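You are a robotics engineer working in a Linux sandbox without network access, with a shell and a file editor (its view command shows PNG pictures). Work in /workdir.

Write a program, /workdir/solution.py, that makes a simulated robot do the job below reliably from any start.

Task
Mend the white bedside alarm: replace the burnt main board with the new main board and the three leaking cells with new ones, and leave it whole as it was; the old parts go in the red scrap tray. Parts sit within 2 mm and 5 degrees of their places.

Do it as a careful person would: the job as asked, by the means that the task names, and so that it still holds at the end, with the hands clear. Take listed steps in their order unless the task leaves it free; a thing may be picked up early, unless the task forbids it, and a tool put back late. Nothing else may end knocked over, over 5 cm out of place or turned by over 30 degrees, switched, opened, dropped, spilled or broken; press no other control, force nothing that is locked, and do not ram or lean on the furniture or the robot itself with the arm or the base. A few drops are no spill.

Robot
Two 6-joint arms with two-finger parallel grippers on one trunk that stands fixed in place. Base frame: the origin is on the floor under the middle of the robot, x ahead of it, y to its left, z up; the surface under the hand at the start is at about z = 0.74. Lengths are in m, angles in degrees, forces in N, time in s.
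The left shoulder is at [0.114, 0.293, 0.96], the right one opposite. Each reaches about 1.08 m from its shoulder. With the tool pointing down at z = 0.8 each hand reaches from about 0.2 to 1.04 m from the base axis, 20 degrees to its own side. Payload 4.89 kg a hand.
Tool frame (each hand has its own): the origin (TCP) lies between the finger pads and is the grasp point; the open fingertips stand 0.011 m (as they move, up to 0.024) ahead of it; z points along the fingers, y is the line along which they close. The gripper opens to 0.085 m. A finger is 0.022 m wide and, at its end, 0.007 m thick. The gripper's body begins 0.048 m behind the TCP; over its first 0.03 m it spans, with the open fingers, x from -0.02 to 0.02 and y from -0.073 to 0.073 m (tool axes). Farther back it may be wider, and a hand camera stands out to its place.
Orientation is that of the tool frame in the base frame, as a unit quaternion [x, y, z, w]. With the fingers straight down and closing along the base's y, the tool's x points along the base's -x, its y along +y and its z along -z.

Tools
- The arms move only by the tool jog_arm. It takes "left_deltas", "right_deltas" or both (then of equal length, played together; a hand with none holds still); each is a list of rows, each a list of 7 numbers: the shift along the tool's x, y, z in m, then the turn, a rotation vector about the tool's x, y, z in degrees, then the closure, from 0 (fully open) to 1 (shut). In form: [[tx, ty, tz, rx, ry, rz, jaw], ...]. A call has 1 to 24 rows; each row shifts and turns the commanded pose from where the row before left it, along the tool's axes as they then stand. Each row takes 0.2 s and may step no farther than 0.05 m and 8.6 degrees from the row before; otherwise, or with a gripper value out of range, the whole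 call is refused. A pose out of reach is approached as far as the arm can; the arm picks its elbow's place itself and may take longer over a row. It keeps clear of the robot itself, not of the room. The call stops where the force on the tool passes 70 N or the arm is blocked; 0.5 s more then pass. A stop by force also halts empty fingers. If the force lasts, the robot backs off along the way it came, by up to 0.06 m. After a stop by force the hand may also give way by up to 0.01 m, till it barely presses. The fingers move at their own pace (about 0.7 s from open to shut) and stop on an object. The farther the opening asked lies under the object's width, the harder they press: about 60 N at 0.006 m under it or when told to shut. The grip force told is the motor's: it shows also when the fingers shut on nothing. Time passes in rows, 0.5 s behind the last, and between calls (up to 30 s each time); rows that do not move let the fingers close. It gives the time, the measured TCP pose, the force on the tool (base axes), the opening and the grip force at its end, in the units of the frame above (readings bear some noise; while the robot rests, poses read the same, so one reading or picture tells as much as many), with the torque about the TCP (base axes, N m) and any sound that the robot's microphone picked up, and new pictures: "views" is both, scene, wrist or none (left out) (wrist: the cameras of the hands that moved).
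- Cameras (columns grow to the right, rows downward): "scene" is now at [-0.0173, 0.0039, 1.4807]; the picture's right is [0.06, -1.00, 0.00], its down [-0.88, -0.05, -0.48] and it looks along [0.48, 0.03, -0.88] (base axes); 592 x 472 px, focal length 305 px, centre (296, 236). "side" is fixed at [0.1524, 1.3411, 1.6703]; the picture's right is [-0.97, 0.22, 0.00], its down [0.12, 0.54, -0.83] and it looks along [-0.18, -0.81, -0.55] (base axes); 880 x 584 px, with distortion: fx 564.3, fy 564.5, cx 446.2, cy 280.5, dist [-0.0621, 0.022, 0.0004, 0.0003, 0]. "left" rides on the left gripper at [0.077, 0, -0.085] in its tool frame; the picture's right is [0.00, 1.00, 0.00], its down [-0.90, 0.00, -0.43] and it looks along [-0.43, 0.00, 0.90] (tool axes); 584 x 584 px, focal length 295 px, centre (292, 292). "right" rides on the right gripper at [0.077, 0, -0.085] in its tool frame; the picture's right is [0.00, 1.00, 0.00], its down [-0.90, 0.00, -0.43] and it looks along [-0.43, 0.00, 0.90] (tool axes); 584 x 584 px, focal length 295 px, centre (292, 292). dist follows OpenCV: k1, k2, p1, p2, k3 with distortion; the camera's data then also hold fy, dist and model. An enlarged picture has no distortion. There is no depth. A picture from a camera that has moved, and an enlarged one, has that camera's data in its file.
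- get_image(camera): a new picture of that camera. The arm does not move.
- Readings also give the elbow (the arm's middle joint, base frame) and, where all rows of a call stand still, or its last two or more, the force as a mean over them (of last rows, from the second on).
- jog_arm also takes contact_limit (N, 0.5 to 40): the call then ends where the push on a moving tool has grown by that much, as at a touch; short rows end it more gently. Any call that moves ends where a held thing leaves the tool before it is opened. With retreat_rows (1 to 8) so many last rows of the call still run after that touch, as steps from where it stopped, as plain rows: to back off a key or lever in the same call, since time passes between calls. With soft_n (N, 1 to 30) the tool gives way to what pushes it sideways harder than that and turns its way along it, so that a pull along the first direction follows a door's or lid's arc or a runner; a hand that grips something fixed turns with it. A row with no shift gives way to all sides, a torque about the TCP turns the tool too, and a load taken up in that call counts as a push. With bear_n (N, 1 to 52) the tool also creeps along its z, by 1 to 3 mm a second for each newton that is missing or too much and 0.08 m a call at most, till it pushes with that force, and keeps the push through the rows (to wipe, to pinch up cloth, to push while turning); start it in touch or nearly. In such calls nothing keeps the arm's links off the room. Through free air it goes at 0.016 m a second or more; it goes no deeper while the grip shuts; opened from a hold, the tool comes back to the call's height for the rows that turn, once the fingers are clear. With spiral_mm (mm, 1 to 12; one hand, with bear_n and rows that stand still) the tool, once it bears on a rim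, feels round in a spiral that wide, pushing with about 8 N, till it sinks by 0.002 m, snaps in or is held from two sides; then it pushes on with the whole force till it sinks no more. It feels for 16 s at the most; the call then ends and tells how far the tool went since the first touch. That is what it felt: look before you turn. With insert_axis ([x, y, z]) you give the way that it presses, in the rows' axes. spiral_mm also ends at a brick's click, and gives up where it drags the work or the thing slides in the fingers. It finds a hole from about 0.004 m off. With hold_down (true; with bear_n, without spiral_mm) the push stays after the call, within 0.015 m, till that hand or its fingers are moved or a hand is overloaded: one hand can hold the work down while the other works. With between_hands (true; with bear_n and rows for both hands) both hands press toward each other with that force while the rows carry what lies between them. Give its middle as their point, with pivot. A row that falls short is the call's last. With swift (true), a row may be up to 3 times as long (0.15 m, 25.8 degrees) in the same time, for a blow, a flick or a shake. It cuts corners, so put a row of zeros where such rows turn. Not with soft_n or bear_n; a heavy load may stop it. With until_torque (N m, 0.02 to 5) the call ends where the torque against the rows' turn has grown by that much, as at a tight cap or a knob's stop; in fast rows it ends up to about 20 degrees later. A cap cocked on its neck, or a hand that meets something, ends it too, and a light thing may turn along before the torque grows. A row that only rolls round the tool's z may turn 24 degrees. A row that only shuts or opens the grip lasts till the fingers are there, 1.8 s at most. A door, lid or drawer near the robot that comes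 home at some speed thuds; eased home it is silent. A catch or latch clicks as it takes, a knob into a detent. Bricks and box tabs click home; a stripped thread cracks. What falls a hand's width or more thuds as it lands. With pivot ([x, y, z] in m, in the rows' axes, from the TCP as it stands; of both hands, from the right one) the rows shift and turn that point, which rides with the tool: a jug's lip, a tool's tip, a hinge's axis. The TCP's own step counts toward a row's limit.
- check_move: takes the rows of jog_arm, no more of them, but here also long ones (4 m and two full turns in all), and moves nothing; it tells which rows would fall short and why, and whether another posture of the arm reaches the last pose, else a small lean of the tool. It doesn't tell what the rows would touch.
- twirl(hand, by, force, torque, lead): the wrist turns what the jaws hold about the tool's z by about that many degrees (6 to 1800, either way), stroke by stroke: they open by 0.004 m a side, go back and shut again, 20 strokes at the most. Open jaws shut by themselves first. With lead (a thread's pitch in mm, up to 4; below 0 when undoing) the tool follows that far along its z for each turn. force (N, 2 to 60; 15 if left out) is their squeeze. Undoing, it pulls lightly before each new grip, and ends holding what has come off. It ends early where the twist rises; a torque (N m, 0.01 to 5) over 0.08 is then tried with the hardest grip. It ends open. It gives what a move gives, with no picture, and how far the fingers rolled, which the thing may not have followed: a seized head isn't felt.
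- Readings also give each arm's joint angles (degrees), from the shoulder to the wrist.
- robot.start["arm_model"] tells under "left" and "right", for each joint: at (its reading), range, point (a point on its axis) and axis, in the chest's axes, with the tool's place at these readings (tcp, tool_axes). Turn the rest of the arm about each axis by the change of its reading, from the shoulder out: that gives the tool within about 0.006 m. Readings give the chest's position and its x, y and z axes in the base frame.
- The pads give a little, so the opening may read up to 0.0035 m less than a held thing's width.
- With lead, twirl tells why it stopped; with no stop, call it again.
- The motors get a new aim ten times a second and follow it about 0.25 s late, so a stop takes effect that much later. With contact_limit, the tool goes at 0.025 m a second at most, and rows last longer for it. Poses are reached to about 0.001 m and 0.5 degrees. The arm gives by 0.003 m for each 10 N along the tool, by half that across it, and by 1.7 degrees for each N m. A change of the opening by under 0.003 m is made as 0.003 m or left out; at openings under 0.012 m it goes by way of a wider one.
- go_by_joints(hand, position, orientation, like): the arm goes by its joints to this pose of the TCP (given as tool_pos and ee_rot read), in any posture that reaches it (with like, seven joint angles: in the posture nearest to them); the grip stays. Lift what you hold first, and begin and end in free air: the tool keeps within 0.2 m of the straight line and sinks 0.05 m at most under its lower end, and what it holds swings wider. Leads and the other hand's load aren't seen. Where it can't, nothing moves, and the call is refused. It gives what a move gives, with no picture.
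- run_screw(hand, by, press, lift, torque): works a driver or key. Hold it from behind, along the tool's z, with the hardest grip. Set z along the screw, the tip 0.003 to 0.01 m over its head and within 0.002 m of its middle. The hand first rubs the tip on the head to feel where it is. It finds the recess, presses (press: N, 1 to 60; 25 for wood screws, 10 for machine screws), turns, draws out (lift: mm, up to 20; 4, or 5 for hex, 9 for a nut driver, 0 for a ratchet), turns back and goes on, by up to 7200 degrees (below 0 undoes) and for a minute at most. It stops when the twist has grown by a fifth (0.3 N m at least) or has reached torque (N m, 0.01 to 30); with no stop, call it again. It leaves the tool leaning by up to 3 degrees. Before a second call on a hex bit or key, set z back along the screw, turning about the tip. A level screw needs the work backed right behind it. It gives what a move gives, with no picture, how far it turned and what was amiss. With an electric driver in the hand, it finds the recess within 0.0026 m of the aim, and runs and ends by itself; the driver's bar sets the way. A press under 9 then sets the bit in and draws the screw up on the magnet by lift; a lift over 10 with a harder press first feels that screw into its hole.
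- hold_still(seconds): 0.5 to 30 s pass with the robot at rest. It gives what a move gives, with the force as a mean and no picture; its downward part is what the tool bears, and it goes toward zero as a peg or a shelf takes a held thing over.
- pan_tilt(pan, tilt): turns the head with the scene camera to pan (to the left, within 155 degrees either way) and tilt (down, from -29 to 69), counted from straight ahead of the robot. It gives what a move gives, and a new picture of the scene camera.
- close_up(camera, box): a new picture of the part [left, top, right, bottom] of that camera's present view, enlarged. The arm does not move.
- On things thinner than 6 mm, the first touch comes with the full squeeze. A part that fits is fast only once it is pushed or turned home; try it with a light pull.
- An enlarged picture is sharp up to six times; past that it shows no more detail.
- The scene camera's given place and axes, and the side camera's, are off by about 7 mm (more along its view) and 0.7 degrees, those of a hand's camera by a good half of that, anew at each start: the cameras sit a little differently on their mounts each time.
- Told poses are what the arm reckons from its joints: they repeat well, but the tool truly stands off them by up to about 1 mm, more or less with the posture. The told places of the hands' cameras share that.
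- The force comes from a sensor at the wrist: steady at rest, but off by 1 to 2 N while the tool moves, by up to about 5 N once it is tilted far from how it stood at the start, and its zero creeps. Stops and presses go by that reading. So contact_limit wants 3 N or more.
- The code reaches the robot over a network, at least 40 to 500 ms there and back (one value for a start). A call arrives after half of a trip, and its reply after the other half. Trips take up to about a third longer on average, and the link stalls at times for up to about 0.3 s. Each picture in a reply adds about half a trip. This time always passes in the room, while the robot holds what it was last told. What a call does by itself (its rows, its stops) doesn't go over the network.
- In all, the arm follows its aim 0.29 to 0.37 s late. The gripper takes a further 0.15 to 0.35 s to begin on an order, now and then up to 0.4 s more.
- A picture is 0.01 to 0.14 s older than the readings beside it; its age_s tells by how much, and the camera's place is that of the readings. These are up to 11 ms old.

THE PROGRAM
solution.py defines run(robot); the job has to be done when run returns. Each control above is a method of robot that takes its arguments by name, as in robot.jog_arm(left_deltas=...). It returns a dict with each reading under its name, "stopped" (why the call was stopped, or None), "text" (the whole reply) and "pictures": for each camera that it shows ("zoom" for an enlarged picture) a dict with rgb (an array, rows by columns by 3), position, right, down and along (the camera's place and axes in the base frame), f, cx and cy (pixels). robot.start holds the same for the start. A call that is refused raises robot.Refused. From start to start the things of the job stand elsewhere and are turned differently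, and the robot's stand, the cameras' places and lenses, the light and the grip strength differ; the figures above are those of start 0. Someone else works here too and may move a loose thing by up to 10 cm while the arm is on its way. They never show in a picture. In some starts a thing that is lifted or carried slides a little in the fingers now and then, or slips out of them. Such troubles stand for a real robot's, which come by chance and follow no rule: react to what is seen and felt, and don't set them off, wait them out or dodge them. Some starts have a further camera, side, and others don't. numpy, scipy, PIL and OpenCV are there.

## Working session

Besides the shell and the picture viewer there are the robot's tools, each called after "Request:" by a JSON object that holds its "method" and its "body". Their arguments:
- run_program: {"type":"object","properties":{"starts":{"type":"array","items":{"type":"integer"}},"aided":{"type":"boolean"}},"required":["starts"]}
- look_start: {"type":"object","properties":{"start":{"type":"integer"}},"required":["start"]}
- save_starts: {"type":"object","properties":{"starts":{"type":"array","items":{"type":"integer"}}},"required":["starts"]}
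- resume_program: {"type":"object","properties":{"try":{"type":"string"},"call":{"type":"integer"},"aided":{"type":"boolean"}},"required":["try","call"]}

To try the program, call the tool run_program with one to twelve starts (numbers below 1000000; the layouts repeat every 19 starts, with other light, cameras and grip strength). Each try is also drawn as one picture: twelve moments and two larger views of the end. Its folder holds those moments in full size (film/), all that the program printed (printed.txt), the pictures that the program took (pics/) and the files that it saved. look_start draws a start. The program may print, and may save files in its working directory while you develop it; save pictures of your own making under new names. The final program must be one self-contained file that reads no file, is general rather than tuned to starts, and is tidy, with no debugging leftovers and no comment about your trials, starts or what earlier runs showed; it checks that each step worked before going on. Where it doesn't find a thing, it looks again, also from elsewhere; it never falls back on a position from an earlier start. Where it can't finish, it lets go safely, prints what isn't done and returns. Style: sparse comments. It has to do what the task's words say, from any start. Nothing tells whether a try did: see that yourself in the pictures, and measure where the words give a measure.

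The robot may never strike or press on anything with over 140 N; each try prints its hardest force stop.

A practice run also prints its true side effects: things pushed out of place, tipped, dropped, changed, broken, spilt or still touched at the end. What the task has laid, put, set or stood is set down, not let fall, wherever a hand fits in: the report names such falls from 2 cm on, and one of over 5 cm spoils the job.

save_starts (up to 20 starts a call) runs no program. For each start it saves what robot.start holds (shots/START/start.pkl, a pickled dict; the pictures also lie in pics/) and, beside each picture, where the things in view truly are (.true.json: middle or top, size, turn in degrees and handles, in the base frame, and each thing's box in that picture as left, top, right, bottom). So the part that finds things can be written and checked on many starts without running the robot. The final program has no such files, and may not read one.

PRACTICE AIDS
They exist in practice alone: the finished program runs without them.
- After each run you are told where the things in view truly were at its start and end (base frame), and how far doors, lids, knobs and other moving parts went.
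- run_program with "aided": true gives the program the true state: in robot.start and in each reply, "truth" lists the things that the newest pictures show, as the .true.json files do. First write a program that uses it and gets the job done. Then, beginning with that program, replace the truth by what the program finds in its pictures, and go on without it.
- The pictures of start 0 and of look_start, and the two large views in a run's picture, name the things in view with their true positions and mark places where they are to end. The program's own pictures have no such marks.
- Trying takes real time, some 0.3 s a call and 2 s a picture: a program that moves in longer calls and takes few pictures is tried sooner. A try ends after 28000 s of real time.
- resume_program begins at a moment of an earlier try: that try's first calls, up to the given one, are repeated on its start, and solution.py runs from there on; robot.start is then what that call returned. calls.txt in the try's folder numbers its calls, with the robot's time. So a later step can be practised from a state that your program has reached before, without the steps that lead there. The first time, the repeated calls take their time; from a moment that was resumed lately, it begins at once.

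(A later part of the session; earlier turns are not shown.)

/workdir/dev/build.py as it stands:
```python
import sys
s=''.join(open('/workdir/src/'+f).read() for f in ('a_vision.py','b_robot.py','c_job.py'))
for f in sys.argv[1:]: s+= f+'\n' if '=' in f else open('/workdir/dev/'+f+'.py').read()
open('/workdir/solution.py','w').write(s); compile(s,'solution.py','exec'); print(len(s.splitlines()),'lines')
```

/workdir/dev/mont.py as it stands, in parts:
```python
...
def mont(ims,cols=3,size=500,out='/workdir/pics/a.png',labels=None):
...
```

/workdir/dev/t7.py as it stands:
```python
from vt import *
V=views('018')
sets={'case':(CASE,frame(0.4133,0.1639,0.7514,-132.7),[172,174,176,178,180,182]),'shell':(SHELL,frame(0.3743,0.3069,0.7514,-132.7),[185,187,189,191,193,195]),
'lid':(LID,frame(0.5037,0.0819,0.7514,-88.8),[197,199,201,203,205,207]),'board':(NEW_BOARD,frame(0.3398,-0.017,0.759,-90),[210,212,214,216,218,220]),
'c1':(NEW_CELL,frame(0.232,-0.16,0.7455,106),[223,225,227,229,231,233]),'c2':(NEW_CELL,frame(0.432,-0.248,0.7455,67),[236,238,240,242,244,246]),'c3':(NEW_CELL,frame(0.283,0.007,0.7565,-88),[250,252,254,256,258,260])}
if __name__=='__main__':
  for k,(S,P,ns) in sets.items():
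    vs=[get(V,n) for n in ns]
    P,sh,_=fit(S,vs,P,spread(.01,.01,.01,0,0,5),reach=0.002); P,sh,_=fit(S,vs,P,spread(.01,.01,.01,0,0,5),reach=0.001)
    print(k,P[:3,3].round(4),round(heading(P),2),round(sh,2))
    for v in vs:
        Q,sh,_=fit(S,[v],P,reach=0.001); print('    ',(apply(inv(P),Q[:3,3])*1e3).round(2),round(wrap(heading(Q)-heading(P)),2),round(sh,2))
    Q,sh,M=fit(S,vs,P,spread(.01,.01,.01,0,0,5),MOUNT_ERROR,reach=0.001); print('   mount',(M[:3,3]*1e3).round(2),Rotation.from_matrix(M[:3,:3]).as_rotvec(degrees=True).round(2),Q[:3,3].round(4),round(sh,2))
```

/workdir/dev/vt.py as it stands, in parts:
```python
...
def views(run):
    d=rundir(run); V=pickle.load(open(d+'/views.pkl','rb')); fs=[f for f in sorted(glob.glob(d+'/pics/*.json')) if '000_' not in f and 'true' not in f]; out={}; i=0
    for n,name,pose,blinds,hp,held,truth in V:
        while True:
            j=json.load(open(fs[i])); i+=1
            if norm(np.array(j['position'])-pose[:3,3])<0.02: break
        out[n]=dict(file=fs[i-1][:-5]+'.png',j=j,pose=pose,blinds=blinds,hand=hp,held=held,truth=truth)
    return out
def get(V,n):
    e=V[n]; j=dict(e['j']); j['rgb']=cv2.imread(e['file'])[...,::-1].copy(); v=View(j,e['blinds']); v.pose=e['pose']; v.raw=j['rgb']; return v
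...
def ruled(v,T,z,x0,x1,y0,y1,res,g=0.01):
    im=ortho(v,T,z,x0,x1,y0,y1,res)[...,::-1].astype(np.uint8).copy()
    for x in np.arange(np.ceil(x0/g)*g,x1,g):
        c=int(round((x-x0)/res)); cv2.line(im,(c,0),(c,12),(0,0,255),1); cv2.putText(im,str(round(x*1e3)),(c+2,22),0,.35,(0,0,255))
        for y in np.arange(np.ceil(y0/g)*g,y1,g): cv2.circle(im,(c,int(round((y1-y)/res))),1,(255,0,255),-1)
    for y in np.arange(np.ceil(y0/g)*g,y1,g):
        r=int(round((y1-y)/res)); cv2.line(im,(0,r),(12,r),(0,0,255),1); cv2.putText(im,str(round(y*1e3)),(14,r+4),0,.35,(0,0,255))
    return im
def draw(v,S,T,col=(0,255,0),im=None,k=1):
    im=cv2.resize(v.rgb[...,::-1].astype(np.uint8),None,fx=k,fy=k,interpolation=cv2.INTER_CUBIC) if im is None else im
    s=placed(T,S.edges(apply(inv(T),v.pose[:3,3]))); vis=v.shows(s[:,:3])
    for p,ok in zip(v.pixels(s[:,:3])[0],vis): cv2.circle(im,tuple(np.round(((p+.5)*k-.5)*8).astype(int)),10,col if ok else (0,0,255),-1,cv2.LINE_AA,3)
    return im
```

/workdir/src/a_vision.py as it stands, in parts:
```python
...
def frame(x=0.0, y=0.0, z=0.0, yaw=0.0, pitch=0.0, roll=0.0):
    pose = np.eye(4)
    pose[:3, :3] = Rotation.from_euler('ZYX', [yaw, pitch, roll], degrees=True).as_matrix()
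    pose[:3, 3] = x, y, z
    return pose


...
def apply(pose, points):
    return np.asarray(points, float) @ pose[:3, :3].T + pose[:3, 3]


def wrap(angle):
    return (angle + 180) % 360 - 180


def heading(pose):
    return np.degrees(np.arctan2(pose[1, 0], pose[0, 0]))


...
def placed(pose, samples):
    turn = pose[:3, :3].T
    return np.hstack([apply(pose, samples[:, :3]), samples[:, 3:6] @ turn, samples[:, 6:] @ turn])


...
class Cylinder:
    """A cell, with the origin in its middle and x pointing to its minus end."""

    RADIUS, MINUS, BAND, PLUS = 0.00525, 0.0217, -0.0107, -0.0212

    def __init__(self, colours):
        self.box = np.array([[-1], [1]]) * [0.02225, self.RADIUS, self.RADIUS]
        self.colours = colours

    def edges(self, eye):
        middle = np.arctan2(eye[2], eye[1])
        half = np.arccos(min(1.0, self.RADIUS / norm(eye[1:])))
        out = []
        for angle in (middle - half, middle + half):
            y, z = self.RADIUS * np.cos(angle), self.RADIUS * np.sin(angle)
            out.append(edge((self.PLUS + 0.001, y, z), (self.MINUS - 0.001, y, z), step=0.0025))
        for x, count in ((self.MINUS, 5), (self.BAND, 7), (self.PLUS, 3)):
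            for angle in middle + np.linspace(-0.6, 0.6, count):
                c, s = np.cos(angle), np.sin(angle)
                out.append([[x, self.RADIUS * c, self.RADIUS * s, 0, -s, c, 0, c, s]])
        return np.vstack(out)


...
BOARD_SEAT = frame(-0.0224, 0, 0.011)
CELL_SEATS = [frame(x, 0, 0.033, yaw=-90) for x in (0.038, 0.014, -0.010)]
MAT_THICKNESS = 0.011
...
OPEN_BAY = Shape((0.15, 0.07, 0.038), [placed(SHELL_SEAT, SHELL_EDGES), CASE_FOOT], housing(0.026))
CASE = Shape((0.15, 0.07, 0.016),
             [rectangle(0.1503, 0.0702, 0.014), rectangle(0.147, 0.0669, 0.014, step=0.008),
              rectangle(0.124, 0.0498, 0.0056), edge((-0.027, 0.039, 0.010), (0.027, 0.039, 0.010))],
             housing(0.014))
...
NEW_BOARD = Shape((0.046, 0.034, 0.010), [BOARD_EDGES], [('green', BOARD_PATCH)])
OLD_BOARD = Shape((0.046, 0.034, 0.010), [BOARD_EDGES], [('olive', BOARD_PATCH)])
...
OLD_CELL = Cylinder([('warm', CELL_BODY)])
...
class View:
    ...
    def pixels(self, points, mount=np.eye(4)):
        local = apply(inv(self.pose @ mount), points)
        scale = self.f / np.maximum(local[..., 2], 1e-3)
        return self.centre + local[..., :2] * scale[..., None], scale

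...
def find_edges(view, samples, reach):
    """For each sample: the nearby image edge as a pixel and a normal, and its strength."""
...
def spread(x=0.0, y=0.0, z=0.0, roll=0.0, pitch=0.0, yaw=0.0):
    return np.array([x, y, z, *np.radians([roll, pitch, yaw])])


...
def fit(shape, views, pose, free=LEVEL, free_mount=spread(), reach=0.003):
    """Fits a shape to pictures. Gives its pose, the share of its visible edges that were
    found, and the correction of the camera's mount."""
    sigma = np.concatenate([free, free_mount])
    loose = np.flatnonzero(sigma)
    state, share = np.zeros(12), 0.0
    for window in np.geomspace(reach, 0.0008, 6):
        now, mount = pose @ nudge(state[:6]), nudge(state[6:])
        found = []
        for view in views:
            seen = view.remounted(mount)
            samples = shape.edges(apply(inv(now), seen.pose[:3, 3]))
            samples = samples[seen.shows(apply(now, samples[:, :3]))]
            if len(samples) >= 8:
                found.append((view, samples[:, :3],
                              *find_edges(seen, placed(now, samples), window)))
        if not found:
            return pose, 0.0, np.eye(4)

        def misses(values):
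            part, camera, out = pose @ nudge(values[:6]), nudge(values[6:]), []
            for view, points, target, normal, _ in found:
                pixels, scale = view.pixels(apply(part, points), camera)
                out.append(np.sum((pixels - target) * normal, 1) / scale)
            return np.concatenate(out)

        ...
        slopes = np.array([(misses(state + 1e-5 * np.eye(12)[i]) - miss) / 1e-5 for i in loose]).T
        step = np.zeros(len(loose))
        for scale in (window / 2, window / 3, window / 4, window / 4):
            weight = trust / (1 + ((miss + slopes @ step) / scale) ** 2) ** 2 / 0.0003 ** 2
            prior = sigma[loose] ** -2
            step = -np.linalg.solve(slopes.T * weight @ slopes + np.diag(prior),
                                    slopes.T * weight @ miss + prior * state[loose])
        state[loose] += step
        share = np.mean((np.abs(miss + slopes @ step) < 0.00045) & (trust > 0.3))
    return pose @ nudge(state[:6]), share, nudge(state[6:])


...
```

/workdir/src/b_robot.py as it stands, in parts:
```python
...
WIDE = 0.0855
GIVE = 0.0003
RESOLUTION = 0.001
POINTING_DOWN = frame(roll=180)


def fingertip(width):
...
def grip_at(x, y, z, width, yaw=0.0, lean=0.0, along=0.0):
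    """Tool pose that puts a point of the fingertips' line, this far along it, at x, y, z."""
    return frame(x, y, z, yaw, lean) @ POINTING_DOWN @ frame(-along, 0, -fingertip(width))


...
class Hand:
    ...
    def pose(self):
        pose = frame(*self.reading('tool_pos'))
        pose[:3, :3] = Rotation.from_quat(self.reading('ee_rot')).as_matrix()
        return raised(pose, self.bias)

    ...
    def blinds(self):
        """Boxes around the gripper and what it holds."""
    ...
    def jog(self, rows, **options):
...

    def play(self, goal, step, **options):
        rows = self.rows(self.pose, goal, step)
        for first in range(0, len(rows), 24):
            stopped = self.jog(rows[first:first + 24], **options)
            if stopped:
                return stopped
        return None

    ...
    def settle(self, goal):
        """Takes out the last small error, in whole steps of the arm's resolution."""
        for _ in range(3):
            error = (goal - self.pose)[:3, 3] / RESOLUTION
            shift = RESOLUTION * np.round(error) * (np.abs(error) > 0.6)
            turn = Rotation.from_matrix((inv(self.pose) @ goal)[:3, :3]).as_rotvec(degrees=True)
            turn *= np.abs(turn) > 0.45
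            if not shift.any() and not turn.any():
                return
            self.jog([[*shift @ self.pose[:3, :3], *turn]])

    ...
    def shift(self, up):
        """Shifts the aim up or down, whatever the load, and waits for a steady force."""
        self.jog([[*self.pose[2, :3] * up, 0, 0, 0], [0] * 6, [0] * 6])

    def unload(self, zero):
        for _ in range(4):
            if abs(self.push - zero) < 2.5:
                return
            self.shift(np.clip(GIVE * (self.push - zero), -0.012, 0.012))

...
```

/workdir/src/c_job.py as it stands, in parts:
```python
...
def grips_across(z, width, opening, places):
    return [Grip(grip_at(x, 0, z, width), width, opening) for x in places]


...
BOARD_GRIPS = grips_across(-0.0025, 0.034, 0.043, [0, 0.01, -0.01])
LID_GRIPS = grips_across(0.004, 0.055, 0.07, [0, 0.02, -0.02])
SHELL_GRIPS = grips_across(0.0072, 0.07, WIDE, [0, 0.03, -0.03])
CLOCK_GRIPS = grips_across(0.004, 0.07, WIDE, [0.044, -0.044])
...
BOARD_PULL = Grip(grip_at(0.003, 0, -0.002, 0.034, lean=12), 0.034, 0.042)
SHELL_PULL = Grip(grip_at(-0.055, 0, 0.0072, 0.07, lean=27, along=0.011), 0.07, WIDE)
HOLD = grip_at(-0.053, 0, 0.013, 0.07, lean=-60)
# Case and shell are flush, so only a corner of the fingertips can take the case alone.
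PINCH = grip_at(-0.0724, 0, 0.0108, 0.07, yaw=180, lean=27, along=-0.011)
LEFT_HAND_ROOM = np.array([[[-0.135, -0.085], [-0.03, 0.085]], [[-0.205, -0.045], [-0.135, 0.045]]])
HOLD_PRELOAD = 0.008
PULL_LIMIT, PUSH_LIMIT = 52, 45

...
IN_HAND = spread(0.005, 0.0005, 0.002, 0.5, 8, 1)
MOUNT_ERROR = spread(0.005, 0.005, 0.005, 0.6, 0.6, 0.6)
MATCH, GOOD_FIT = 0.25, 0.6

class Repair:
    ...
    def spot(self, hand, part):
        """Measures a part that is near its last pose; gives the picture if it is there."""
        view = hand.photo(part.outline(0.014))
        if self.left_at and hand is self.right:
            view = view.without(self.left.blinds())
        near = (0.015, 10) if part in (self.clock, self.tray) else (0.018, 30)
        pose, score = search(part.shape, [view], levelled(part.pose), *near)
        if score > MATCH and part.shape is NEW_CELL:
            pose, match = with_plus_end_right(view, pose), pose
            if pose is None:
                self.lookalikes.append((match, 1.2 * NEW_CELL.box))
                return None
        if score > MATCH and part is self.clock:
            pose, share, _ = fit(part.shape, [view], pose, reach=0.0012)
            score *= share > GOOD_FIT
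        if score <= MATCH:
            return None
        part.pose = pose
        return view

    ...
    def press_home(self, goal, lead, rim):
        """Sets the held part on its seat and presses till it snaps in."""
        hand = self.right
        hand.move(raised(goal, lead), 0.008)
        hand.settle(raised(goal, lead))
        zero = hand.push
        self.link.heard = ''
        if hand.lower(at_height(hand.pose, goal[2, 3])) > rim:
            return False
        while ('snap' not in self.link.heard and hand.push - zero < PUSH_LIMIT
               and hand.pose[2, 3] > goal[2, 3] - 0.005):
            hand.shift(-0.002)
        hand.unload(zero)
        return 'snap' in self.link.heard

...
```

Request:
{"method": "resume_program", "body": {"try": "runs/017_start1", "call": 114}}

```text
start 1: the program ran to its end; ended at 678 s after 225 calls; force stops 0; side effects: none; picture: runs/021_start1/film.png
truly, at the start (base frame, m): clock front case middle [0.413, 0.158, 0.759], turned -134.0 degrees; new main board middle [0.34, -0.017, 0.764], turned -90.0 degrees; clock back shell middle [0.411, 0.159, 0.775], turned -134.0 degrees; new cell middle [0.283, 0.007, 0.756], turned 2.0 degrees; new cell middle [0.232, -0.16, 0.745], turned -164.0 degrees; new cell middle [0.432, -0.248, 0.745], turned 157.0 degrees; battery bay lid middle [0.402, 0.149, 0.785], turned -134.0 degrees; red scrap tray top [0.49, -0.082, 0.755], turned -90.0 degrees; scrap tray middle [0.49, -0.082, 0.764], turned -90.0 degrees; teal t-shirt middle [0.594, 0.637, 0.776], its own corners (two of the hem, then the upper outer ends) [[0.539, 0.592, 0.741], [0.576, 0.708, 0.741], [0.517, 0.637, 0.744], [0.618, 0.557, 0.741]], the middle of its top edge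 [0.553, 0.557, 0.762], 14% lying open; leaflet middle [0.783, 0.143, 0.873], turned -95.0 degrees; project board middle [0.415, 0.123, 0.75], turned -90.0 degrees; folded grey t-shirt middle [0.664, -0.441, 0.769], turned -89.0 degrees; folded grey t-shirt middle [0.681, -0.436, 0.749], turned -91.0 degrees; banana plug middle [0.454, 0.748, 0.746], turned 180.0 degrees
truly, at the end (base frame, m): clock front case middle [0.412, 0.158, 0.759], turned -133.0 degrees; new main board middle [0.34, -0.017, 0.764], turned -90.0 degrees; clock back shell middle [0.411, 0.16, 0.775], turned -134.0 degrees; new cell middle [0.283, 0.007, 0.756], turned 2.0 degrees; new cell middle [0.232, -0.16, 0.745], turned -164.0 degrees; new cell middle [0.432, -0.248, 0.745], turned 157.0 degrees; battery bay lid middle [0.503, 0.082, 0.758], turned -89.0 degrees; leaking cell middle [0.49, -0.082, 0.76], turned -90.0 degrees; leaking cell middle [0.49, -0.052, 0.76], turned -90.0 degrees; leaking cell middle [0.489, -0.025, 0.76], turned -90.0 degrees; red scrap tray top [0.49, -0.082, 0.755], turned -90.0 degrees; project board middle [0.415, 0.123, 0.75], turned -90.0 degrees; scrap tray middle [0.49, -0.082, 0.764], turned -90.0 degrees; teal t-shirt middle [0.594, 0.637, 0.776], its own corners (two of the hem, then the upper outer ends) [[0.539, 0.592, 0.741], [0.576, 0.708, 0.741], [0.517, 0.637, 0.744], [0.618, 0.557, 0.741]], the middle of its top edge [0.553, 0.557, 0.762], 14% lying open; banana plug middle [0.416, 0.748, 0.746], turned 180.0 degrees; banana plug middle [0.454, 0.748, 0.746], turned 180.0 degrees
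   = settle off [-0.3  0.  -0.2] 0.37
 305  615.5   = squeeze True left (0.4722 0.2240 0.7718 y46.5 p23.7) F[1.2, 0.6, 2.8] w0.0699
 308  620.3   search OPEN_BAY r 0.015 (0.4101 0.1595 0.7514 y-133.7 p0.0) 0.50
 308  620.3   fit OPEN_BAY (0.4103 0.1595 0.7514 y-133.8 p-0.0) 1.00 
 308  620.3  = spot right clock True
 309  625.1  = lower gap 0.0 side [ 1.2 -0.1] right (0.4512 0.2008 0.7882 y-133.7 p27.2) F[-1.0, -0.8, -0.2] w0.0853
 310  626.1  = settle off [-0.1  0.   0.3] 0.17
 311  627.8  = squeeze True right (0.4499 0.2008 0.7888 y-133.7 p27.2) F[-0.7, -1.2, -0.1] w0.0699
 312  629.4  = shift 3.0 z0.7899 F[0.4, -1.2, -6.2]
 313  630.8  = shift 3.0 z0.7912 F[1.0, -1.0, -9.7]
 314  632.4  = shift 3.0 z0.7930 F[1.7, -1.6, -14.8]
 315  633.8  = shift 3.0 z0.7944 F[2.6, -0.4, -18.6]
 316  635.3   ! ['heard: pop'] 
 316  635.3  = shift 3.0 z0.8036 F[-0.5, -0.7, -0.7]
 317  637.2   !  stopped in row 4 (right hand): TOUCH
 317  637.2  = lower gap 1.0 side [0.4 0.3] right (0.4503 0.2011 0.7898 y-133.7 p27.2) F[-1.0, -1.2, 0.2] w0.0699
 327  661.0   !  stopped in row 15 (right hand): TOUCH
 327  661.0  = lower gap 3.7 side [1.1 0.4] right (0.4100 0.1584 0.8028 y-134.2 p-0.1) F[0.1, 0.6, 1.1] w0.0000
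 328  662.5  = shift -3.0 z0.8026 F[-0.7, -0.7, 6.5]
 329  664.0  = shift -3.0 z0.8023 F[-1.8, -2.0, 13.3]
 330  665.5  = shift -3.0 z0.8022 F[-2.3, -3.3, 17.7]
 331  667.0  = shift -3.0 z0.8020 F[-2.0, -4.2, 24.1]
 332  668.4  = shift -3.0 z0.8018 F[-2.8, -3.7, 30.4]
 333  669.8   ! ['heard: snap'] 
 333  669.8  = shift -3.0 z0.8007 F[-4.2, -5.4, 34.6]
 334  671.3  = shift 10.4 z0.8011 F[0.4, -0.2, 13.4]
 335  672.8  = shift 4.0 z0.8016 F[1.8, 2.0, 4.2]
 336  674.2  = shift 1.3 z0.8015 F[1.5, 1.3, 2.9]
 337  675.7  = shift 0.9 z0.8016 F[0.2, 0.1, 0.8]





























































(1.7, [[-91.1, 0.8], [-71.0, 9.7]], 'heard: pop', 0.0699, [(4, 1), (9, 2), (15, 4), (18, 6), (1, 13)])
('heard: snap', 34.9)
(2.4, [[-90.9, 1.0], [-70.8, 9.9]], 'heard: pop', 0.0699, [(6, 1), (11, 3), (16, 4), (20, 6), (1, 14)])
('heard: snap', 34.7)
(3.2, [[-90.3, 1.4], [-70.2, 10.3]], 'heard: pop', 0.0699, [(7, 1), (11, 2), (16, 4), (19, 5), (20, 7)])
('heard: snap', 35.2)
(5.0, [[-88.8, 0.9], [-68.6, 9.7]], 'heard: pop', 0.0699, [(6, 1), (12, 3), (16, 4), (22, 6), (25, 7), (29, 8), (29, 11), (29, 14), (2, 28)])
('heard: snap', 34.8)
(0.4, [[-92.8, 0.9], [-72.6, 9.7]], 'heard: pop', 0.0699, [(6, 1), (10, 2), (15, 4), (18, 6), (1, 15)])
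('heard: snap', 34.6)
```

```bash
cd /workdir/dev && cat > t10.py <<'E'
from t7 import *
ims=[]
for k,P in (('c1',frame(0.2322,-0.16,0.7455,106.36)),('c2',frame(0.4323,-0.2467,0.7456,66.64)),('c3',frame(0.2828,0.0067,0.7566,-87.52))):
    for n in sets[k][2][::2]:
        v=get(V,n); e=apply(inv(P),v.pose[:3,3]); T=P@frame(roll=-np.degrees(np.arctan2(e[1],e[2])))
        ims.append((ruled(v,T,0.00525,-0.028,0.028,-0.009,0.012,0.00012,0.005),f'{k} {n} ex{e[0]/norm(e[1:]):.2f}'))
mont([i for i,_ in ims],3,466,labels=['                        '+l for _,l in ims])
E
python3 t10.py
```

```text
(no output)
```

View /workdir/pics/a.png

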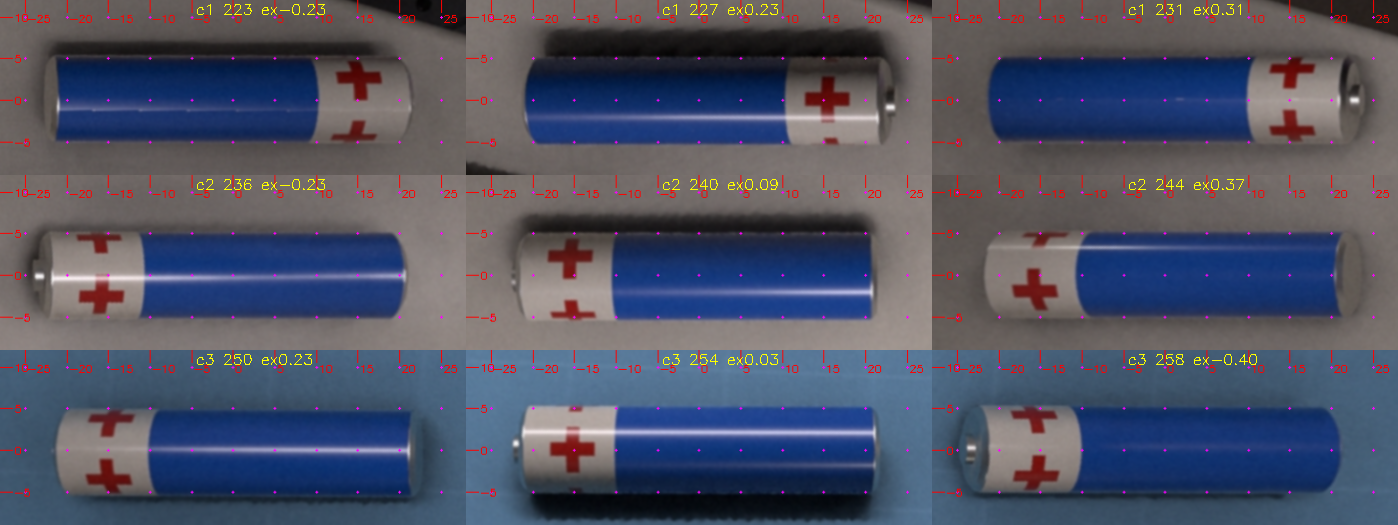

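```bash
cd /workdir && python3 - <<'E'
s=open('src/a_vision.py').read()
s=s.replace("0.00525, 0.0217, -0.0107, -0.0212","0.00525, 0.0211, -0.0102, -0.0213")
open('src/a_vision.py','w').write(s)
E
cd dev && cat > t11.py <<'E'
from t8 import *
W=views('017'); ims=[]
for n in (69,82,96):
    v=get(W,n); P,sh,_=fit(OPEN_BAY,[v],frame(0.4108,0.1598,0.7514,-133.2),reach=0.002); print(P[:3,3].round(4),sh)
    if n==69: ims.append(ruled(v,P,0.0382,-0.03,0.06,-0.032,0.032,0.00012,0.005))
    for s in CELL_SEATS:
        Q,sh,_=fit(OLD_CELL,[v],P@s,spread(.003,.003,0,0,0,2),reach=0.001); print('  ',(apply(inv(P),Q[:3,3])*1e3).round(2),round(sh,2))
for n in (144,152):
    v=get(W,n); P,sh,_=fit(CASE,[v],frame(0.4115,0.162,0.7514,-132.8),reach=0.002); print(P[:3,3].round(4),sh)
    Q,sh,_=fit(OLD_BOARD,[v],P@BOARD_SEAT,reach=0.001); print('  board',(apply(inv(P),Q[:3,3])*1e3).round(2),round(wrap(heading(Q)-heading(P)),2),round(sh,2))
for n in (209,210):
    v=get(W,n); P,sh,_=fit(CASE,[v],frame(0.4133,0.1639,0.7514,-132.8),reach=0.002); print(P[:3,3].round(4),sh)
    Q,sh,_=fit(NEW_BOARD,[v],P@BOARD_SEAT,reach=0.001); print('  board',(apply(inv(P),Q[:3,3])*1e3).round(2),round(wrap(heading(Q)-heading(P)),2),round(sh,2))
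for n,h,in ((181,0),(184,0)):
    v=get(W,n); v.blinds.pop(); H=W[n]['hand']
    for free in (IN_HAND,spread(.005,.0005,0,0,0,1)):
        Q,sh,_=fit(NEW_BOARD,[v],H@W[181]['held'],free,reach=0.002); D=inv(BOARD_GRIPS[0].pose)@inv(inv(H)@Q); print(n,(D[:3,3]*1e3).round(2),Rotation.from_matrix(D[:3,:3]).as_rotvec(degrees=True).round(2),sh)
    ims.append(draw(v,NEW_BOARD,Q))
mont(ims,3,600)
E
python3 t11.py; python3 t7.py | head -8
```

```text
[0.411  0.1604 0.7514] 0.8292682926829268
   [3.738e+01 1.000e-02 3.300e+01] 0.47
   [13.77 -0.71 33.  ] 0.64
   [-10.3   -0.68  33.  ] 0.68
[0.4108 0.1598 0.7514] 0.0
   [38. -0. 33.] 0.0
   [14. -0. 33.] 0.0
   [-10.   0.  33.] 0.0
[0.4108 0.1598 0.7514] 0.0
   [38. -0. 33.] 0.0
   [14. -0. 33.] 0.0
   [-10.   0.  33.] 0.0
[0.4106 0.1607 0.7514] 1.0
  board [-22.36   0.03  11.  ] -0.05 1.0
[0.4111 0.1622 0.7514] 0.9872881355932204
  board [-22.3   0.   11. ] 0.03 1.0
[0.414  0.1638 0.7514] 0.8773584905660378
  board [-22.36  -0.1   11.  ] 0.24 0.96
[0.4141 0.1637 0.7514] 0.8207547169811321
  board [-22.2   -0.22  11.  ] 0.16 1.0
181 [ 0.06 -0.04  0.14] [-0.09 -0.02 -0.7 ] 0.9122807017543859
181 [ 0.46 -0.16 -0.45] [-0.28 -0.05 -0.43] 0.9122807017543859
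184 [0.14 0.68 0.16] [-0.06 -0.07 -0.53] 0.864406779661017
184 [ 0.5   0.54 -0.45] [-0.28 -0.05 -0.36] 0.864406779661017
case [0.413  0.1633 0.752 ] -132.7 0.9
     [0.09 0.1  0.  ] -0.03 0.95
     [ 0.04 -0.41  0.  ] -0.1 0.98
     [0.28 0.04 0.  ] 0.04 0.99
     [-0.27 -0.22  0.  ] 0.0 0.99
     [-0.41  0.06  0.  ] -0.04 0.97
     [-0.15 -0.09  0.  ] -0.02 0.9
   mount [-0.73  1.49 -5.07] [-0.29  0.18 -0.12] [0.4131 0.1634 0.7577] 0.98
```

View /workdir/pics/a.png

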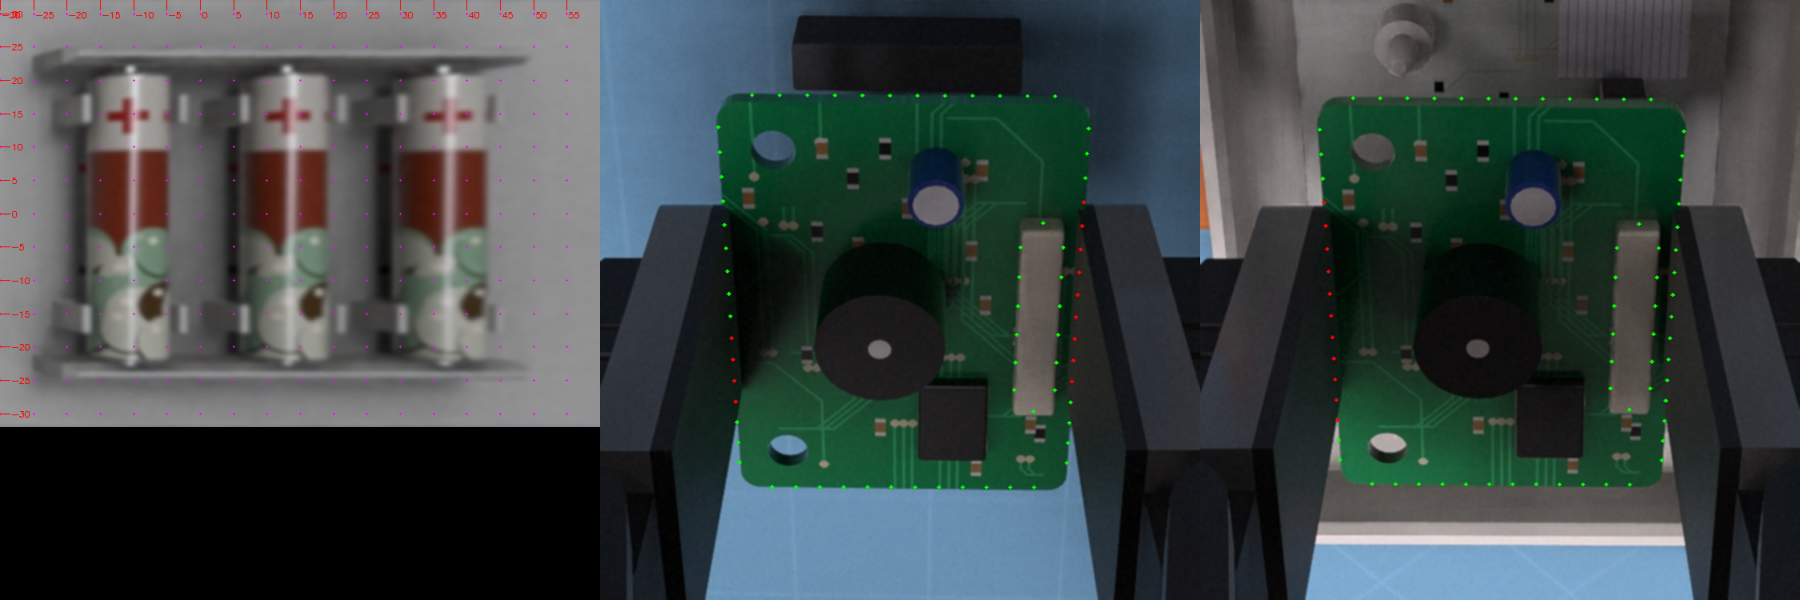

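```bash
cd /workdir && cat > dev/ed.py <<'E'
class Ed:
    def __init__(s,f): s.f='/workdir/'+f; s.s=open(s.f).read()
    def __enter__(s): return s
    def __exit__(s,t,*a):
        if t is None: open(s.f,'w').write(s.s)
    def sub(s,a,b,n=1):
        assert s.s.count(a)>=1 and (n==0 or s.s.count(a)==n),(a,s.s.count(a)); s.s=s.s.replace(a,b)
    def between(s,a,b,new):
        assert s.s.count(a)==1,(a,s.s.count(a)); i=s.s.index(a); j=s.s.index(b,i+1); s.s=s.s[:i]+new+s.s[j:]
E
cd dev && python3 - <<'E'
from ed import Ed
with Ed('src/a_vision.py') as e:
    e.sub("frame(x, 0, 0.033, yaw=-90)","frame(x, -0.0005, 0.033, yaw=-90)")
    e.sub('''    """Fits a shape to pictures. Gives its pose, the share of its visible edges that were
    found, and the correction of the camera's mount."""''','''    """Fits a shape to pictures. Gives its pose, the share of its visible edges that were
    found (those along it count as much as those across), and the correction of the mount."""''')
    e.sub("found.append((view, samples[:, :3],\n                              *find_edges(seen, placed(now, samples), window)))","found.append((view, samples, *find_edges(seen, placed(now, samples), window)))")
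    e.sub("for view, points, target, normal, _ in found:\n                pixels, scale = view.pixels(apply(part, points), camera)","for view, samples, target, normal, _ in found:\n                pixels, scale = view.pixels(apply(part, samples[:, :3]), camera)")
    e.sub("        share = np.mean((np.abs(miss + slopes @ step) < 0.00045) & (trust > 0.3))\n","""        hits = (np.abs(miss + slopes @ step) < 0.0005) & (trust > 0.3)
        along = np.concatenate([np.abs(f[1][:, 3]) > 0.5 for f in found])
        share = np.mean([hits[group].sum() / max(group.sum(), 6) for group in (along, ~along)])
""")
with Ed('src/b_robot.py') as e:
    e.sub("GIVE = 0.0003","GIVE = 0.00042")
    e.sub("""    def play(self, goal, step, **options):
        rows = self.rows(self.pose, goal, step)
""","""    def play(self, goal, step, **options):
        rows = self.rows(self.pose, goal, step) + STAND_STILL
""")
    e.sub("self.jog([[*self.pose[2, :3] * up, 0, 0, 0], [0] * 6, [0] * 6])","self.jog([[*self.pose[2, :3] * up, 0, 0, 0]] + STAND_STILL)")
    e.sub("self.jog([[*shift @ self.pose[:3, :3], *turn]])","self.jog([[*shift @ self.pose[:3, :3], *turn]] + STAND_STILL)")
    e.sub("POINTING_DOWN = frame(roll=180)\n","POINTING_DOWN = frame(roll=180)\nSTAND_STILL = [[0] * 6] * 2\n")
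    e.sub("-0.012, 0.012))","-0.02, 0.02))")
with Ed('src/c_job.py') as e:
    e.sub("grip_at(-0.0724, 0, 0.0108, 0.07, yaw=180, lean=27, along=-0.011)","grip_at(-0.073, 0, 0.0099, 0.07, yaw=180, lean=24, along=-0.011)")
    e.sub("grips_across(0.0072, 0.07","grips_across(0.0062, 0.07")
    e.sub("grip_at(-0.055, 0, 0.0072, 0.07","grip_at(-0.055, 0, 0.0062, 0.07")
    e.sub("PULL_LIMIT, PUSH_LIMIT = 52, 45","PULL_LIMIT, PUSH_LIMIT = 55, 56")
    e.sub("hand.shift(-0.002)","hand.shift(-0.003)")
    e.between("        if score > MATCH and part is self.clock:","        part.pose = pose\n        return view","""        found = score > MATCH
        if part is self.clock:
            pose, share, _ = fit(part.shape, [view], pose, reach=0.0012)
            found = score > MATCH / 2 and share > SURE_FIT
        if not found:
            return None
""")
    e.sub("MATCH, GOOD_FIT = 0.25, 0.6","MATCH, GOOD_FIT, SURE_FIT = 0.25, 0.6, 0.7")
E
cd .. && python3 dev/build.py hook
```

```text
1455 lines
```

Request:
{"method": "run_program", "body": {"starts": [1], "aided": true}}

```text
start 1: the program ran to its end; ended at 663 s after 339 calls; force stops 1, the hardest at 82 N; side effects: none; picture: runs/022_start1/film.png
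truly, at the start (base frame, m): clock front case middle [0.413, 0.158, 0.759], turned -134.0 degrees; new main board middle [0.34, -0.017, 0.764], turned -90.0 degrees; clock back shell middle [0.411, 0.159, 0.775], turned -134.0 degrees; new cell middle [0.283, 0.007, 0.756], turned 2.0 degrees; new cell middle [0.232, -0.16, 0.745], turned -164.0 degrees; new cell middle [0.432, -0.248, 0.745], turned 157.0 degrees; battery bay lid middle [0.402, 0.149, 0.785], turned -134.0 degrees; red scrap tray top [0.49, -0.082, 0.755], turned -90.0 degrees; scrap tray middle [0.49, -0.082, 0.764], turned -90.0 degrees; teal t-shirt middle [0.594, 0.637, 0.776], its own corners (two of the hem, then the upper outer ends) [[0.539, 0.592, 0.741], [0.576, 0.708, 0.741], [0.517, 0.637, 0.744], [0.618, 0.557, 0.741]], the middle of its top edge [0.553, 0.557, 0.762], 14% lying open; leaflet middle [0.783, 0.143, 0.873], turned -95.0 degrees; project board middle [0.415, 0.123, 0.75], turned -90.0 degrees; folded grey t-shirt middle [0.664, -0.441, 0.769], turned -89.0 degrees; folded grey t-shirt middle [0.681, -0.436, 0.749], turned -91.0 degrees; banana plug middle [0.454, 0.748, 0.746], turned 180.0 degrees
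truly, at the end (base frame, m): clock front case middle [0.411, 0.162, 0.759], turned -134.0 degrees; new main board middle [0.425, 0.179, 0.767], turned -133.0 degrees; clock back shell middle [0.41, 0.164, 0.775], turned -134.0 degrees; new cell middle [0.417, 0.171, 0.785], turned -133.0 degrees; new cell middle [0.384, 0.136, 0.784], turned 45.0 degrees; new cell middle [0.4, 0.154, 0.784], turned -134.0 degrees; battery bay lid middle [0.4, 0.154, 0.785], turned -134.0 degrees; burnt main board middle [0.49, -0.128, 0.76], turned -180.0 degrees; leaking cell middle [0.489, -0.08, 0.76], turned -89.0 degrees; leaking cell middle [0.49, -0.048, 0.76], turned -92.0 degrees; leaking cell middle [0.49, -0.024, 0.76], turned -91.0 degrees; red scrap tray top [0.49, -0.082, 0.755], turned -90.0 degrees; banana plug middle [0.416, -0.502, 0.746], turned 0.0 degrees; banana plug middle [0.454, -0.502, 0.746], turned 0.0 degrees; banana plug middle [0.374, -0.502, 0.746], turned 0.0 degrees; banana plug middle [0.336, -0.502, 0.746], turned 0.0 degrees
 -4.8]
 309  611.5  STEP 12 fit the lid
 309  611.5  > put_in lid
 309  611.5   > pick_up right lid
 312  618.3      search LID r 0.018 (0.5037 0.0811 0.7511 y-88.8 p0.0) 0.96
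 312  618.3     = spot right lid True
 314  620.6     fit LID (0.5038 0.0810 0.7518 y-88.5 p-0.4) 1.00 0.31 0.51 1.00 0.33 0.68 1.00 0.34 0.59 1.00 0.44 0.61 1.00 0.44 0.24 ~ battery bay lid [0.504, 0.081, 0.758] -89.0 0
 314  620.6    = measure_loose (0.5038 0.0810 0.7518 y-88.5 p-0.4)
 316  626.8    = lower gap 0.0 side [ 0.5 -0.9] right (0.5048 0.0803 0.7751 y-88.4 p-0.6) F[0.7, 0.8, 0.4] w0.0699
 317  628.2    = settle off [0.5 0.1 0.2] 0.30
 318  629.7    = squeeze True right (0.5048 0.0813 0.7764 y-88.4 p-0.6) F[0.8, 0.7, 0.8] w0.0551
 320  631.5    fit LID (0.5044 0.0809 0.7949 y-88.4 p-0.1) 0.99 0.89 0.64 0.99 0.87 0.64 0.64 0.64 0.64 0.64 ~ battery bay lid [0.505, 0.081, 0.802] -88.0 0
 320  631.5   = measure_held True wrong (-0.0003 -0.0001 -0.0005 y0.0 p0.5)
 322  634.5    search OPEN_BAY r 0.015 (0.4093 0.1635 0.7511 y-133.8 p0.0) 0.25
 322  634.5    fit OPEN_BAY (0.4090 0.1630 0.7511 y-133.8 p-0.0) 1.00 ~ clock front case [0.411, 0.162, 0.759] -134.0 0
 322  634.5   = spot right clock True
 324  637.0    fit LID (0.3995 0.1527 0.7950 y-134.0 p0.7) 1.00 0.89 0.71 1.00 0.71 0.71 0.62 0.62 0.71 0.62 ~ battery bay lid [0.4, 0.153, 0.802] -134.0 1
 324  637.0   = measure_held True wrong (-0.0010 0.0002 -0.0005 y-0.1 p1.3)
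 325  638.9    = settle off [ 0.1 -0.6 -0.2] 0.26
 326  640.7     !  stopped in row 6 (right hand): TOUCH
 326  640.7    = lower gap 2.2 side [0.1 0.1] right (0.4001 0.1533 0.8041 y-133.9 p-1.3) F[0.6, 0.3, 0.7] w0.0551
 327  642.2    = shift -3.0 z0.8038 F[-0.4, -0.6, 6.4]
 328  643.6    = shift -3.0 z0.8033 F[-1.7, -2.5, 13.2]
 329  645.1    = shift -3.0 z0.8032 F[-2.1, -0.9, 17.9]
 330  646.6    = shift -3.0 z0.8031 F[-3.4, -2.2, 24.4]
 331  648.0     ! ['heard: snap'] 
 331  648.0    = shift -3.0 z0.8021 F[-2.4, -4.3, 29.3]
 332  649.5    = shift 12.2 z0.8023 F[1.9, 2.1, 2.9]
 333  650.9    = shift 1.1 z0.8026 F[0.6, 0.3, 1.1]
 333  650.9   = press_home True off [0.  0.2 0.7]
 336  655.5  STEP 13 check the clock
 336  655.5  > finish
 338  657.0    search CLOSED_CLOCK r 0.015 (0.4098 0.1638 0.7511 y-134.6 p0.0) 0.87
 338  657.0    fit CLOSED_CLOCK (0.4097 0.1642 0.7511 y-134.1 p-0.0) 0.88 ~ clock front case [0.411, 0.162, 0.759] -134.0 0
 338  657.0   = spot right clock True
The clock is mended.
calls 339 t 662.7
```

```bash
cd /workdir; grep -v '^$' runs/022_start1/printed.txt | sed -n '/STEP 8/,/STEP 12/p' | grep -v 'search\|spot\|> pick_up\|> put_in' | sed -E 's/( [01]\.[0-9]{2}){9,}/ .../' | cut -c1-175
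```

```text
 192  416.6  STEP 8 fit the back shell
 197  423.0     fit SHELL (0.3737 0.3059 0.7520 y-132.2 p0.1) ... ~ clock back shell [0.374, 0.305, 0.765] -132.0 0
 197  423.0    = measure_loose (0.3737 0.3059 0.7520 y-132.2 p0.1)
 198  427.8    = lower gap 0.0 side [0.5 0.2] right (0.3744 0.3059 0.7746 y-132.2 p0.1) F[0.1, 0.8, 1.1] w0.0853
 198  427.8    = settle off [ 0.5  0.2 -0.1] 0.18
 199  430.3    = squeeze True right (0.3746 0.3059 0.7749 y-132.2 p0.2) F[-0.2, 1.2, 5.1] w0.0699
 201  433.1    fit SHELL (0.3730 0.3047 0.7858 y-132.2 p-0.1) ... ~ clock back shell [0.374, 0.305, 0.799] -132.0 0
 201  433.1   = measure_held True wrong (-0.0015 -0.0003 -0.0005 y-0.0 p-0.1)
 203  435.4    fit CASE (0.4117 0.1619 0.7511 y-131.8 p-0.0) 0.82 ~ clock front case [0.414, 0.162, 0.759] -132.0 0
 205  438.6    fit SHELL (0.4120 0.1630 0.7872 y-132.1 p0.5) ... ~ clock back shell [0.413, 0.163, 0.8] -132.0 0
 205  438.6   = measure_held True wrong (-0.0006 -0.0005 0.0001 y0.0 p0.4)
 206  440.9    = settle off [0.1 0.  0.2] 0.35
 207  442.8     !  stopped in row 5 (right hand): TOUCH
 207  442.8    = lower gap 2.0 side [0.2 0.1] right (0.4127 0.1622 0.7857 y-131.6 p-0.0) F[0.2, 0.7, 1.2] w0.0699
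 208  444.2    = shift -3.0 z0.7854 F[-0.9, -0.3, 6.7]
 209  445.7    = shift -3.0 z0.7853 F[-1.8, -0.4, 13.7]
 210  447.1    = shift -3.0 z0.7852 F[-2.4, -0.9, 17.8]
 211  448.6    = shift -3.0 z0.7851 F[-3.4, -1.7, 24.3]
 212  450.1    = shift -3.0 z0.7850 F[-2.6, -3.5, 30.6]
 213  451.6     ! ['heard: snap'] 
 213  451.6    = shift -3.0 z0.7840 F[-3.9, -5.6, 35.4]
 214  453.1    = shift 14.8 z0.7842 F[1.7, 2.0, 4.4]
 215  454.5    = shift 1.8 z0.7844 F[0.9, 1.3, 1.3]
 215  454.5   = press_home True off [0.1 0.4 0.7]
 218  459.4  STEP 9 fit new cell 1
 225  468.9     fit NEW_CELL (0.2320 -0.1601 0.7449 y-73.4 p0.2) ... ~ new cell [0.232, -0.16, 0.745] -164.0 180
 225  468.9    = measure_loose (0.2320 -0.1601 0.7449 y-73.4 p0.2)
 227  475.6    = lower gap 0.0 side [-0.1  0.1] right (0.2319 -0.1600 0.7649 y-73.3 p-0.2) F[0.6, 0.6, 0.8] w0.0171
 227  475.6    = settle off [-0.1  0.1 -0.4] 0.26
 228  477.0    = squeeze True right (0.2320 -0.1601 0.7651 y-73.4 p0.3) F[0.6, 1.2, 0.5] w0.0099
 230  479.1    fit NEW_CELL (0.2323 -0.1630 0.8011 y-72.6 p-4.1) ... ~ new cell [0.232, -0.16, 0.801] -163.0 180
 230  479.1   = measure_held True wrong (-0.0017 -0.0005 0.0003 y0.8 p-4.1)
 232  484.9    fit OPEN_BAY (0.4124 0.1630 0.7511 y-131.9 p-0.0) 0.96 ~ clock front case [0.414, 0.161, 0.759] -132.0 0
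 233  484.9    fit NEW_CELL (0.3893 0.1315 0.8014 y138.4 p4.2) ... ~ new cell [0.389, 0.13, 0.801] 47.0 176
 233  484.9   = measure_held True wrong (0.0001 -0.0006 0.0002 y1.1 p0.2)
 235  489.1    = settle off [-0.   0.1  0.3] 0.26
 236  491.0     !  stopped in row 5 (right hand): TOUCH
 236  491.0    = lower gap 3.5 side [-0.8 -0.2] right (0.3853 0.1346 0.8079 y136.9 p-0.1) F[0.3, 0.8, -0.1] w0.0099
 237  492.5    = shift -3.0 z0.8078 F[-0.5, -0.3, 4.4]
 238  494.0     ! ['heard: snap'] 
 238  494.0    = shift -3.0 z0.8045 F[-0.5, -0.3, 4.6]
 239  495.4    = shift 1.8 z0.8046 F[0.2, 0.6, 0.7]
 239  495.4   = press_home True off [-0.5 -0.   0.2]
 242  500.5  STEP 10 fit new cell 2
 247  507.1     fit NEW_CELL (0.4325 -0.2470 0.7454 y67.1 p-0.7) ... ~ new cell [0.432, -0.248, 0.745] 157.0 0
 247  507.1    = measure_loose (0.4325 -0.2470 0.7454 y67.1 p-0.7)
 249  513.8    = lower gap 0.0 side [ 0.3 -0.2] right (0.4328 -0.2472 0.7656 y66.8 p-0.1) F[0.1, 0.4, 0.6] w0.0168
 249  513.8    = settle off [ 0.3 -0.2 -0.3] 0.33
 250  515.3    = squeeze True right (0.4328 -0.2472 0.7656 y66.8 p-0.1) F[0.1, 0.5, 0.7] w0.0099
 252  517.3    fit NEW_CELL (0.4332 -0.2476 0.8000 y67.6 p0.3) ... ~ new cell [0.433, -0.248, 0.8] 157.0 0
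 252  517.3   = measure_held True wrong (0.0004 -0.0004 0.0001 y0.7 p0.4)
 254  521.3    fit OPEN_BAY (0.4114 0.1631 0.7511 y-132.1 p-0.0) 0.87 ~ clock front case [0.413, 0.161, 0.759] -132.0 0
 255  521.3    fit NEW_CELL (0.4020 0.1531 0.7990 y138.2 p0.5) ... ~ new cell [0.402, 0.152, 0.799] -133.0 1
 255  521.3   = measure_held True wrong (0.0004 -0.0007 -0.0002 y0.7 p0.7)
 257  525.5    = settle off [-0.2  0.2 -0.1] 0.45
 258  527.1     !  stopped in row 4 (right hand): TOUCH
 258  527.1    = lower gap 3.5 side [-0.1 -0.2] right (0.4005 0.1528 0.8083 y137.4 p-0.6) F[0.3, 0.5, -0.6] w0.0099
 259  528.6    = shift -3.0 z0.8080 F[-0.6, -0.5, 4.5]
 260  530.3     ! ['heard: snap'] 
 260  530.3    = shift -3.0 z0.8050 F[-0.5, -0.7, 4.2]
 261  531.7    = shift 1.6 z0.8050 F[-0.1, 0.1, 3.0]
 262  533.3    = shift 1.1 z0.8055 F[0.1, 0.5, -0.8]
 262  533.3   = press_home True off [0.2 0.6 0.7]
 265  537.9  STEP 11 fit new cell 3
 270  546.0     fit NEW_CELL (0.2828 0.0064 0.7569 y-87.6 p-0.3) ... ~ new cell [0.283, 0.007, 0.756] 2.0 0
 270  546.0    = measure_loose (0.2828 0.0064 0.7569 y-87.6 p-0.3)
 272  552.1    = lower gap 0.0 side [ 0.1 -0.1] right (0.2829 0.0063 0.7777 y-87.7 p0.1) F[0.5, 0.8, 0.5] w0.0168
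 272  552.1    = settle off [ 0.1 -0.1  0.4] 0.14
 273  553.8    = squeeze True right (0.2827 0.0062 0.7776 y-87.7 p0.1) F[0.5, 0.8, 0.3] w0.0099
 275  555.6    fit NEW_CELL (0.2818 0.0089 0.7971 y-87.5 p2.7) ... ~ new cell [0.283, 0.007, 0.8] 2.0 2
 275  555.6   = measure_held False wrong (0.0015 -0.0006 -0.0040 y0.3 p2.7)
 275  555.6   > transfer right new cell 3
 275  555.6    = free_place (0.3255 0.0606 0.7564 y-143.8 p0.0)
 278  565.1     !  stopped in row 14 (right hand): TOUCH
 278  565.1    = lower gap 9.6 side [0.5 0.7] right (0.3251 0.0600 0.7784 y-143.9 p-2.7) F[0.0, 0.7, 0.9] w0.0099
 286  575.0     fit NEW_CELL (0.3241 0.0591 0.7569 y-143.5 p-0.9) ... ~ new cell [0.325, 0.059, 0.756] -54.0 0
 286  575.0    = measure_loose (0.3241 0.0591 0.7569 y-143.5 p-0.9)
 287  579.7    = lower gap 0.0 side [-0.5  0.3] right (0.3236 0.0594 0.7768 y-143.4 p-0.1) F[0.0, 0.6, 0.3] w0.0168
 287  579.7    = settle off [-0.5  0.3 -0.5] 0.42
 288  581.3    = squeeze True right (0.3236 0.0595 0.7769 y-143.4 p-0.1) F[0.0, 0.7, 0.2] w0.0099
 290  583.2    fit NEW_CELL (0.3234 0.0594 0.8004 y-143.1 p-0.3) ... ~ new cell [0.325, 0.06, 0.799] -53.0 1
 290  583.2   = measure_held True wrong (-0.0002 0.0001 0.0009 y0.3 p-0.1)
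 292  586.9    fit OPEN_BAY (0.4101 0.1627 0.7511 y-132.3 p-0.0) 0.97 ~ clock front case [0.411, 0.161, 0.759] -132.0 0
 293  586.9    fit NEW_CELL (0.4214 0.1686 0.7978 y138.0 p2.7) ... ~ new cell [0.42, 0.169, 0.8] -132.0 1
 293  586.9   = measure_held True wrong (0.0020 -0.0007 -0.0024 y0.3 p2.6)
 295  591.1    = settle off [ 0.   0.4 -0.4] 0.29
 296  592.5     !  stopped in row 3 (right hand): TOUCH
 296  592.5    = lower gap 6.5 side [-0.4 -0.1] right (0.4141 0.1715 0.8134 y137.2 p-2.6) F[0.3, 0.6, 0.4] w0.0099
 297  594.0    = shift -3.0 z0.8132 F[-0.5, -0.5, 6.2]
 298  595.5    = shift -3.0 z0.8122 F[-1.7, -1.5, 9.6]
 299  597.0    = shift -3.0 z0.8104 F[-1.7, -2.0, 11.8]
 300  598.4    = shift -3.0 z0.8101 F[-3.0, -1.2, 18.2]
 301  599.9    = shift -3.0 z0.8102 F[-2.0, -2.5, 23.2]
 302  601.4    = shift -3.0 z0.8101 F[-2.5, -3.6, 29.1]
 303  602.8    = shift -3.0 z0.8098 F[-3.4, -5.1, 35.3]
 304  604.3    = shift -3.0 z0.8096 F[-4.1, -4.1, 41.6]
 305  605.8    = shift -3.0 z0.8094 F[-5.2, -5.3, 48.1]
 306  606.9     ! ['heard: snap'] stopped in row 3 (right hand): the force on the tool passed its limit at 82 N (the readings are from after the stop)
 306  606.9    = shift -3.0 z0.8021 F[-0.8, 1.0, 2.1]
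 306  606.9   = press_home True off [ 3.2  1.3 -4.8]
 309  611.5  STEP 12 fit the lid
```

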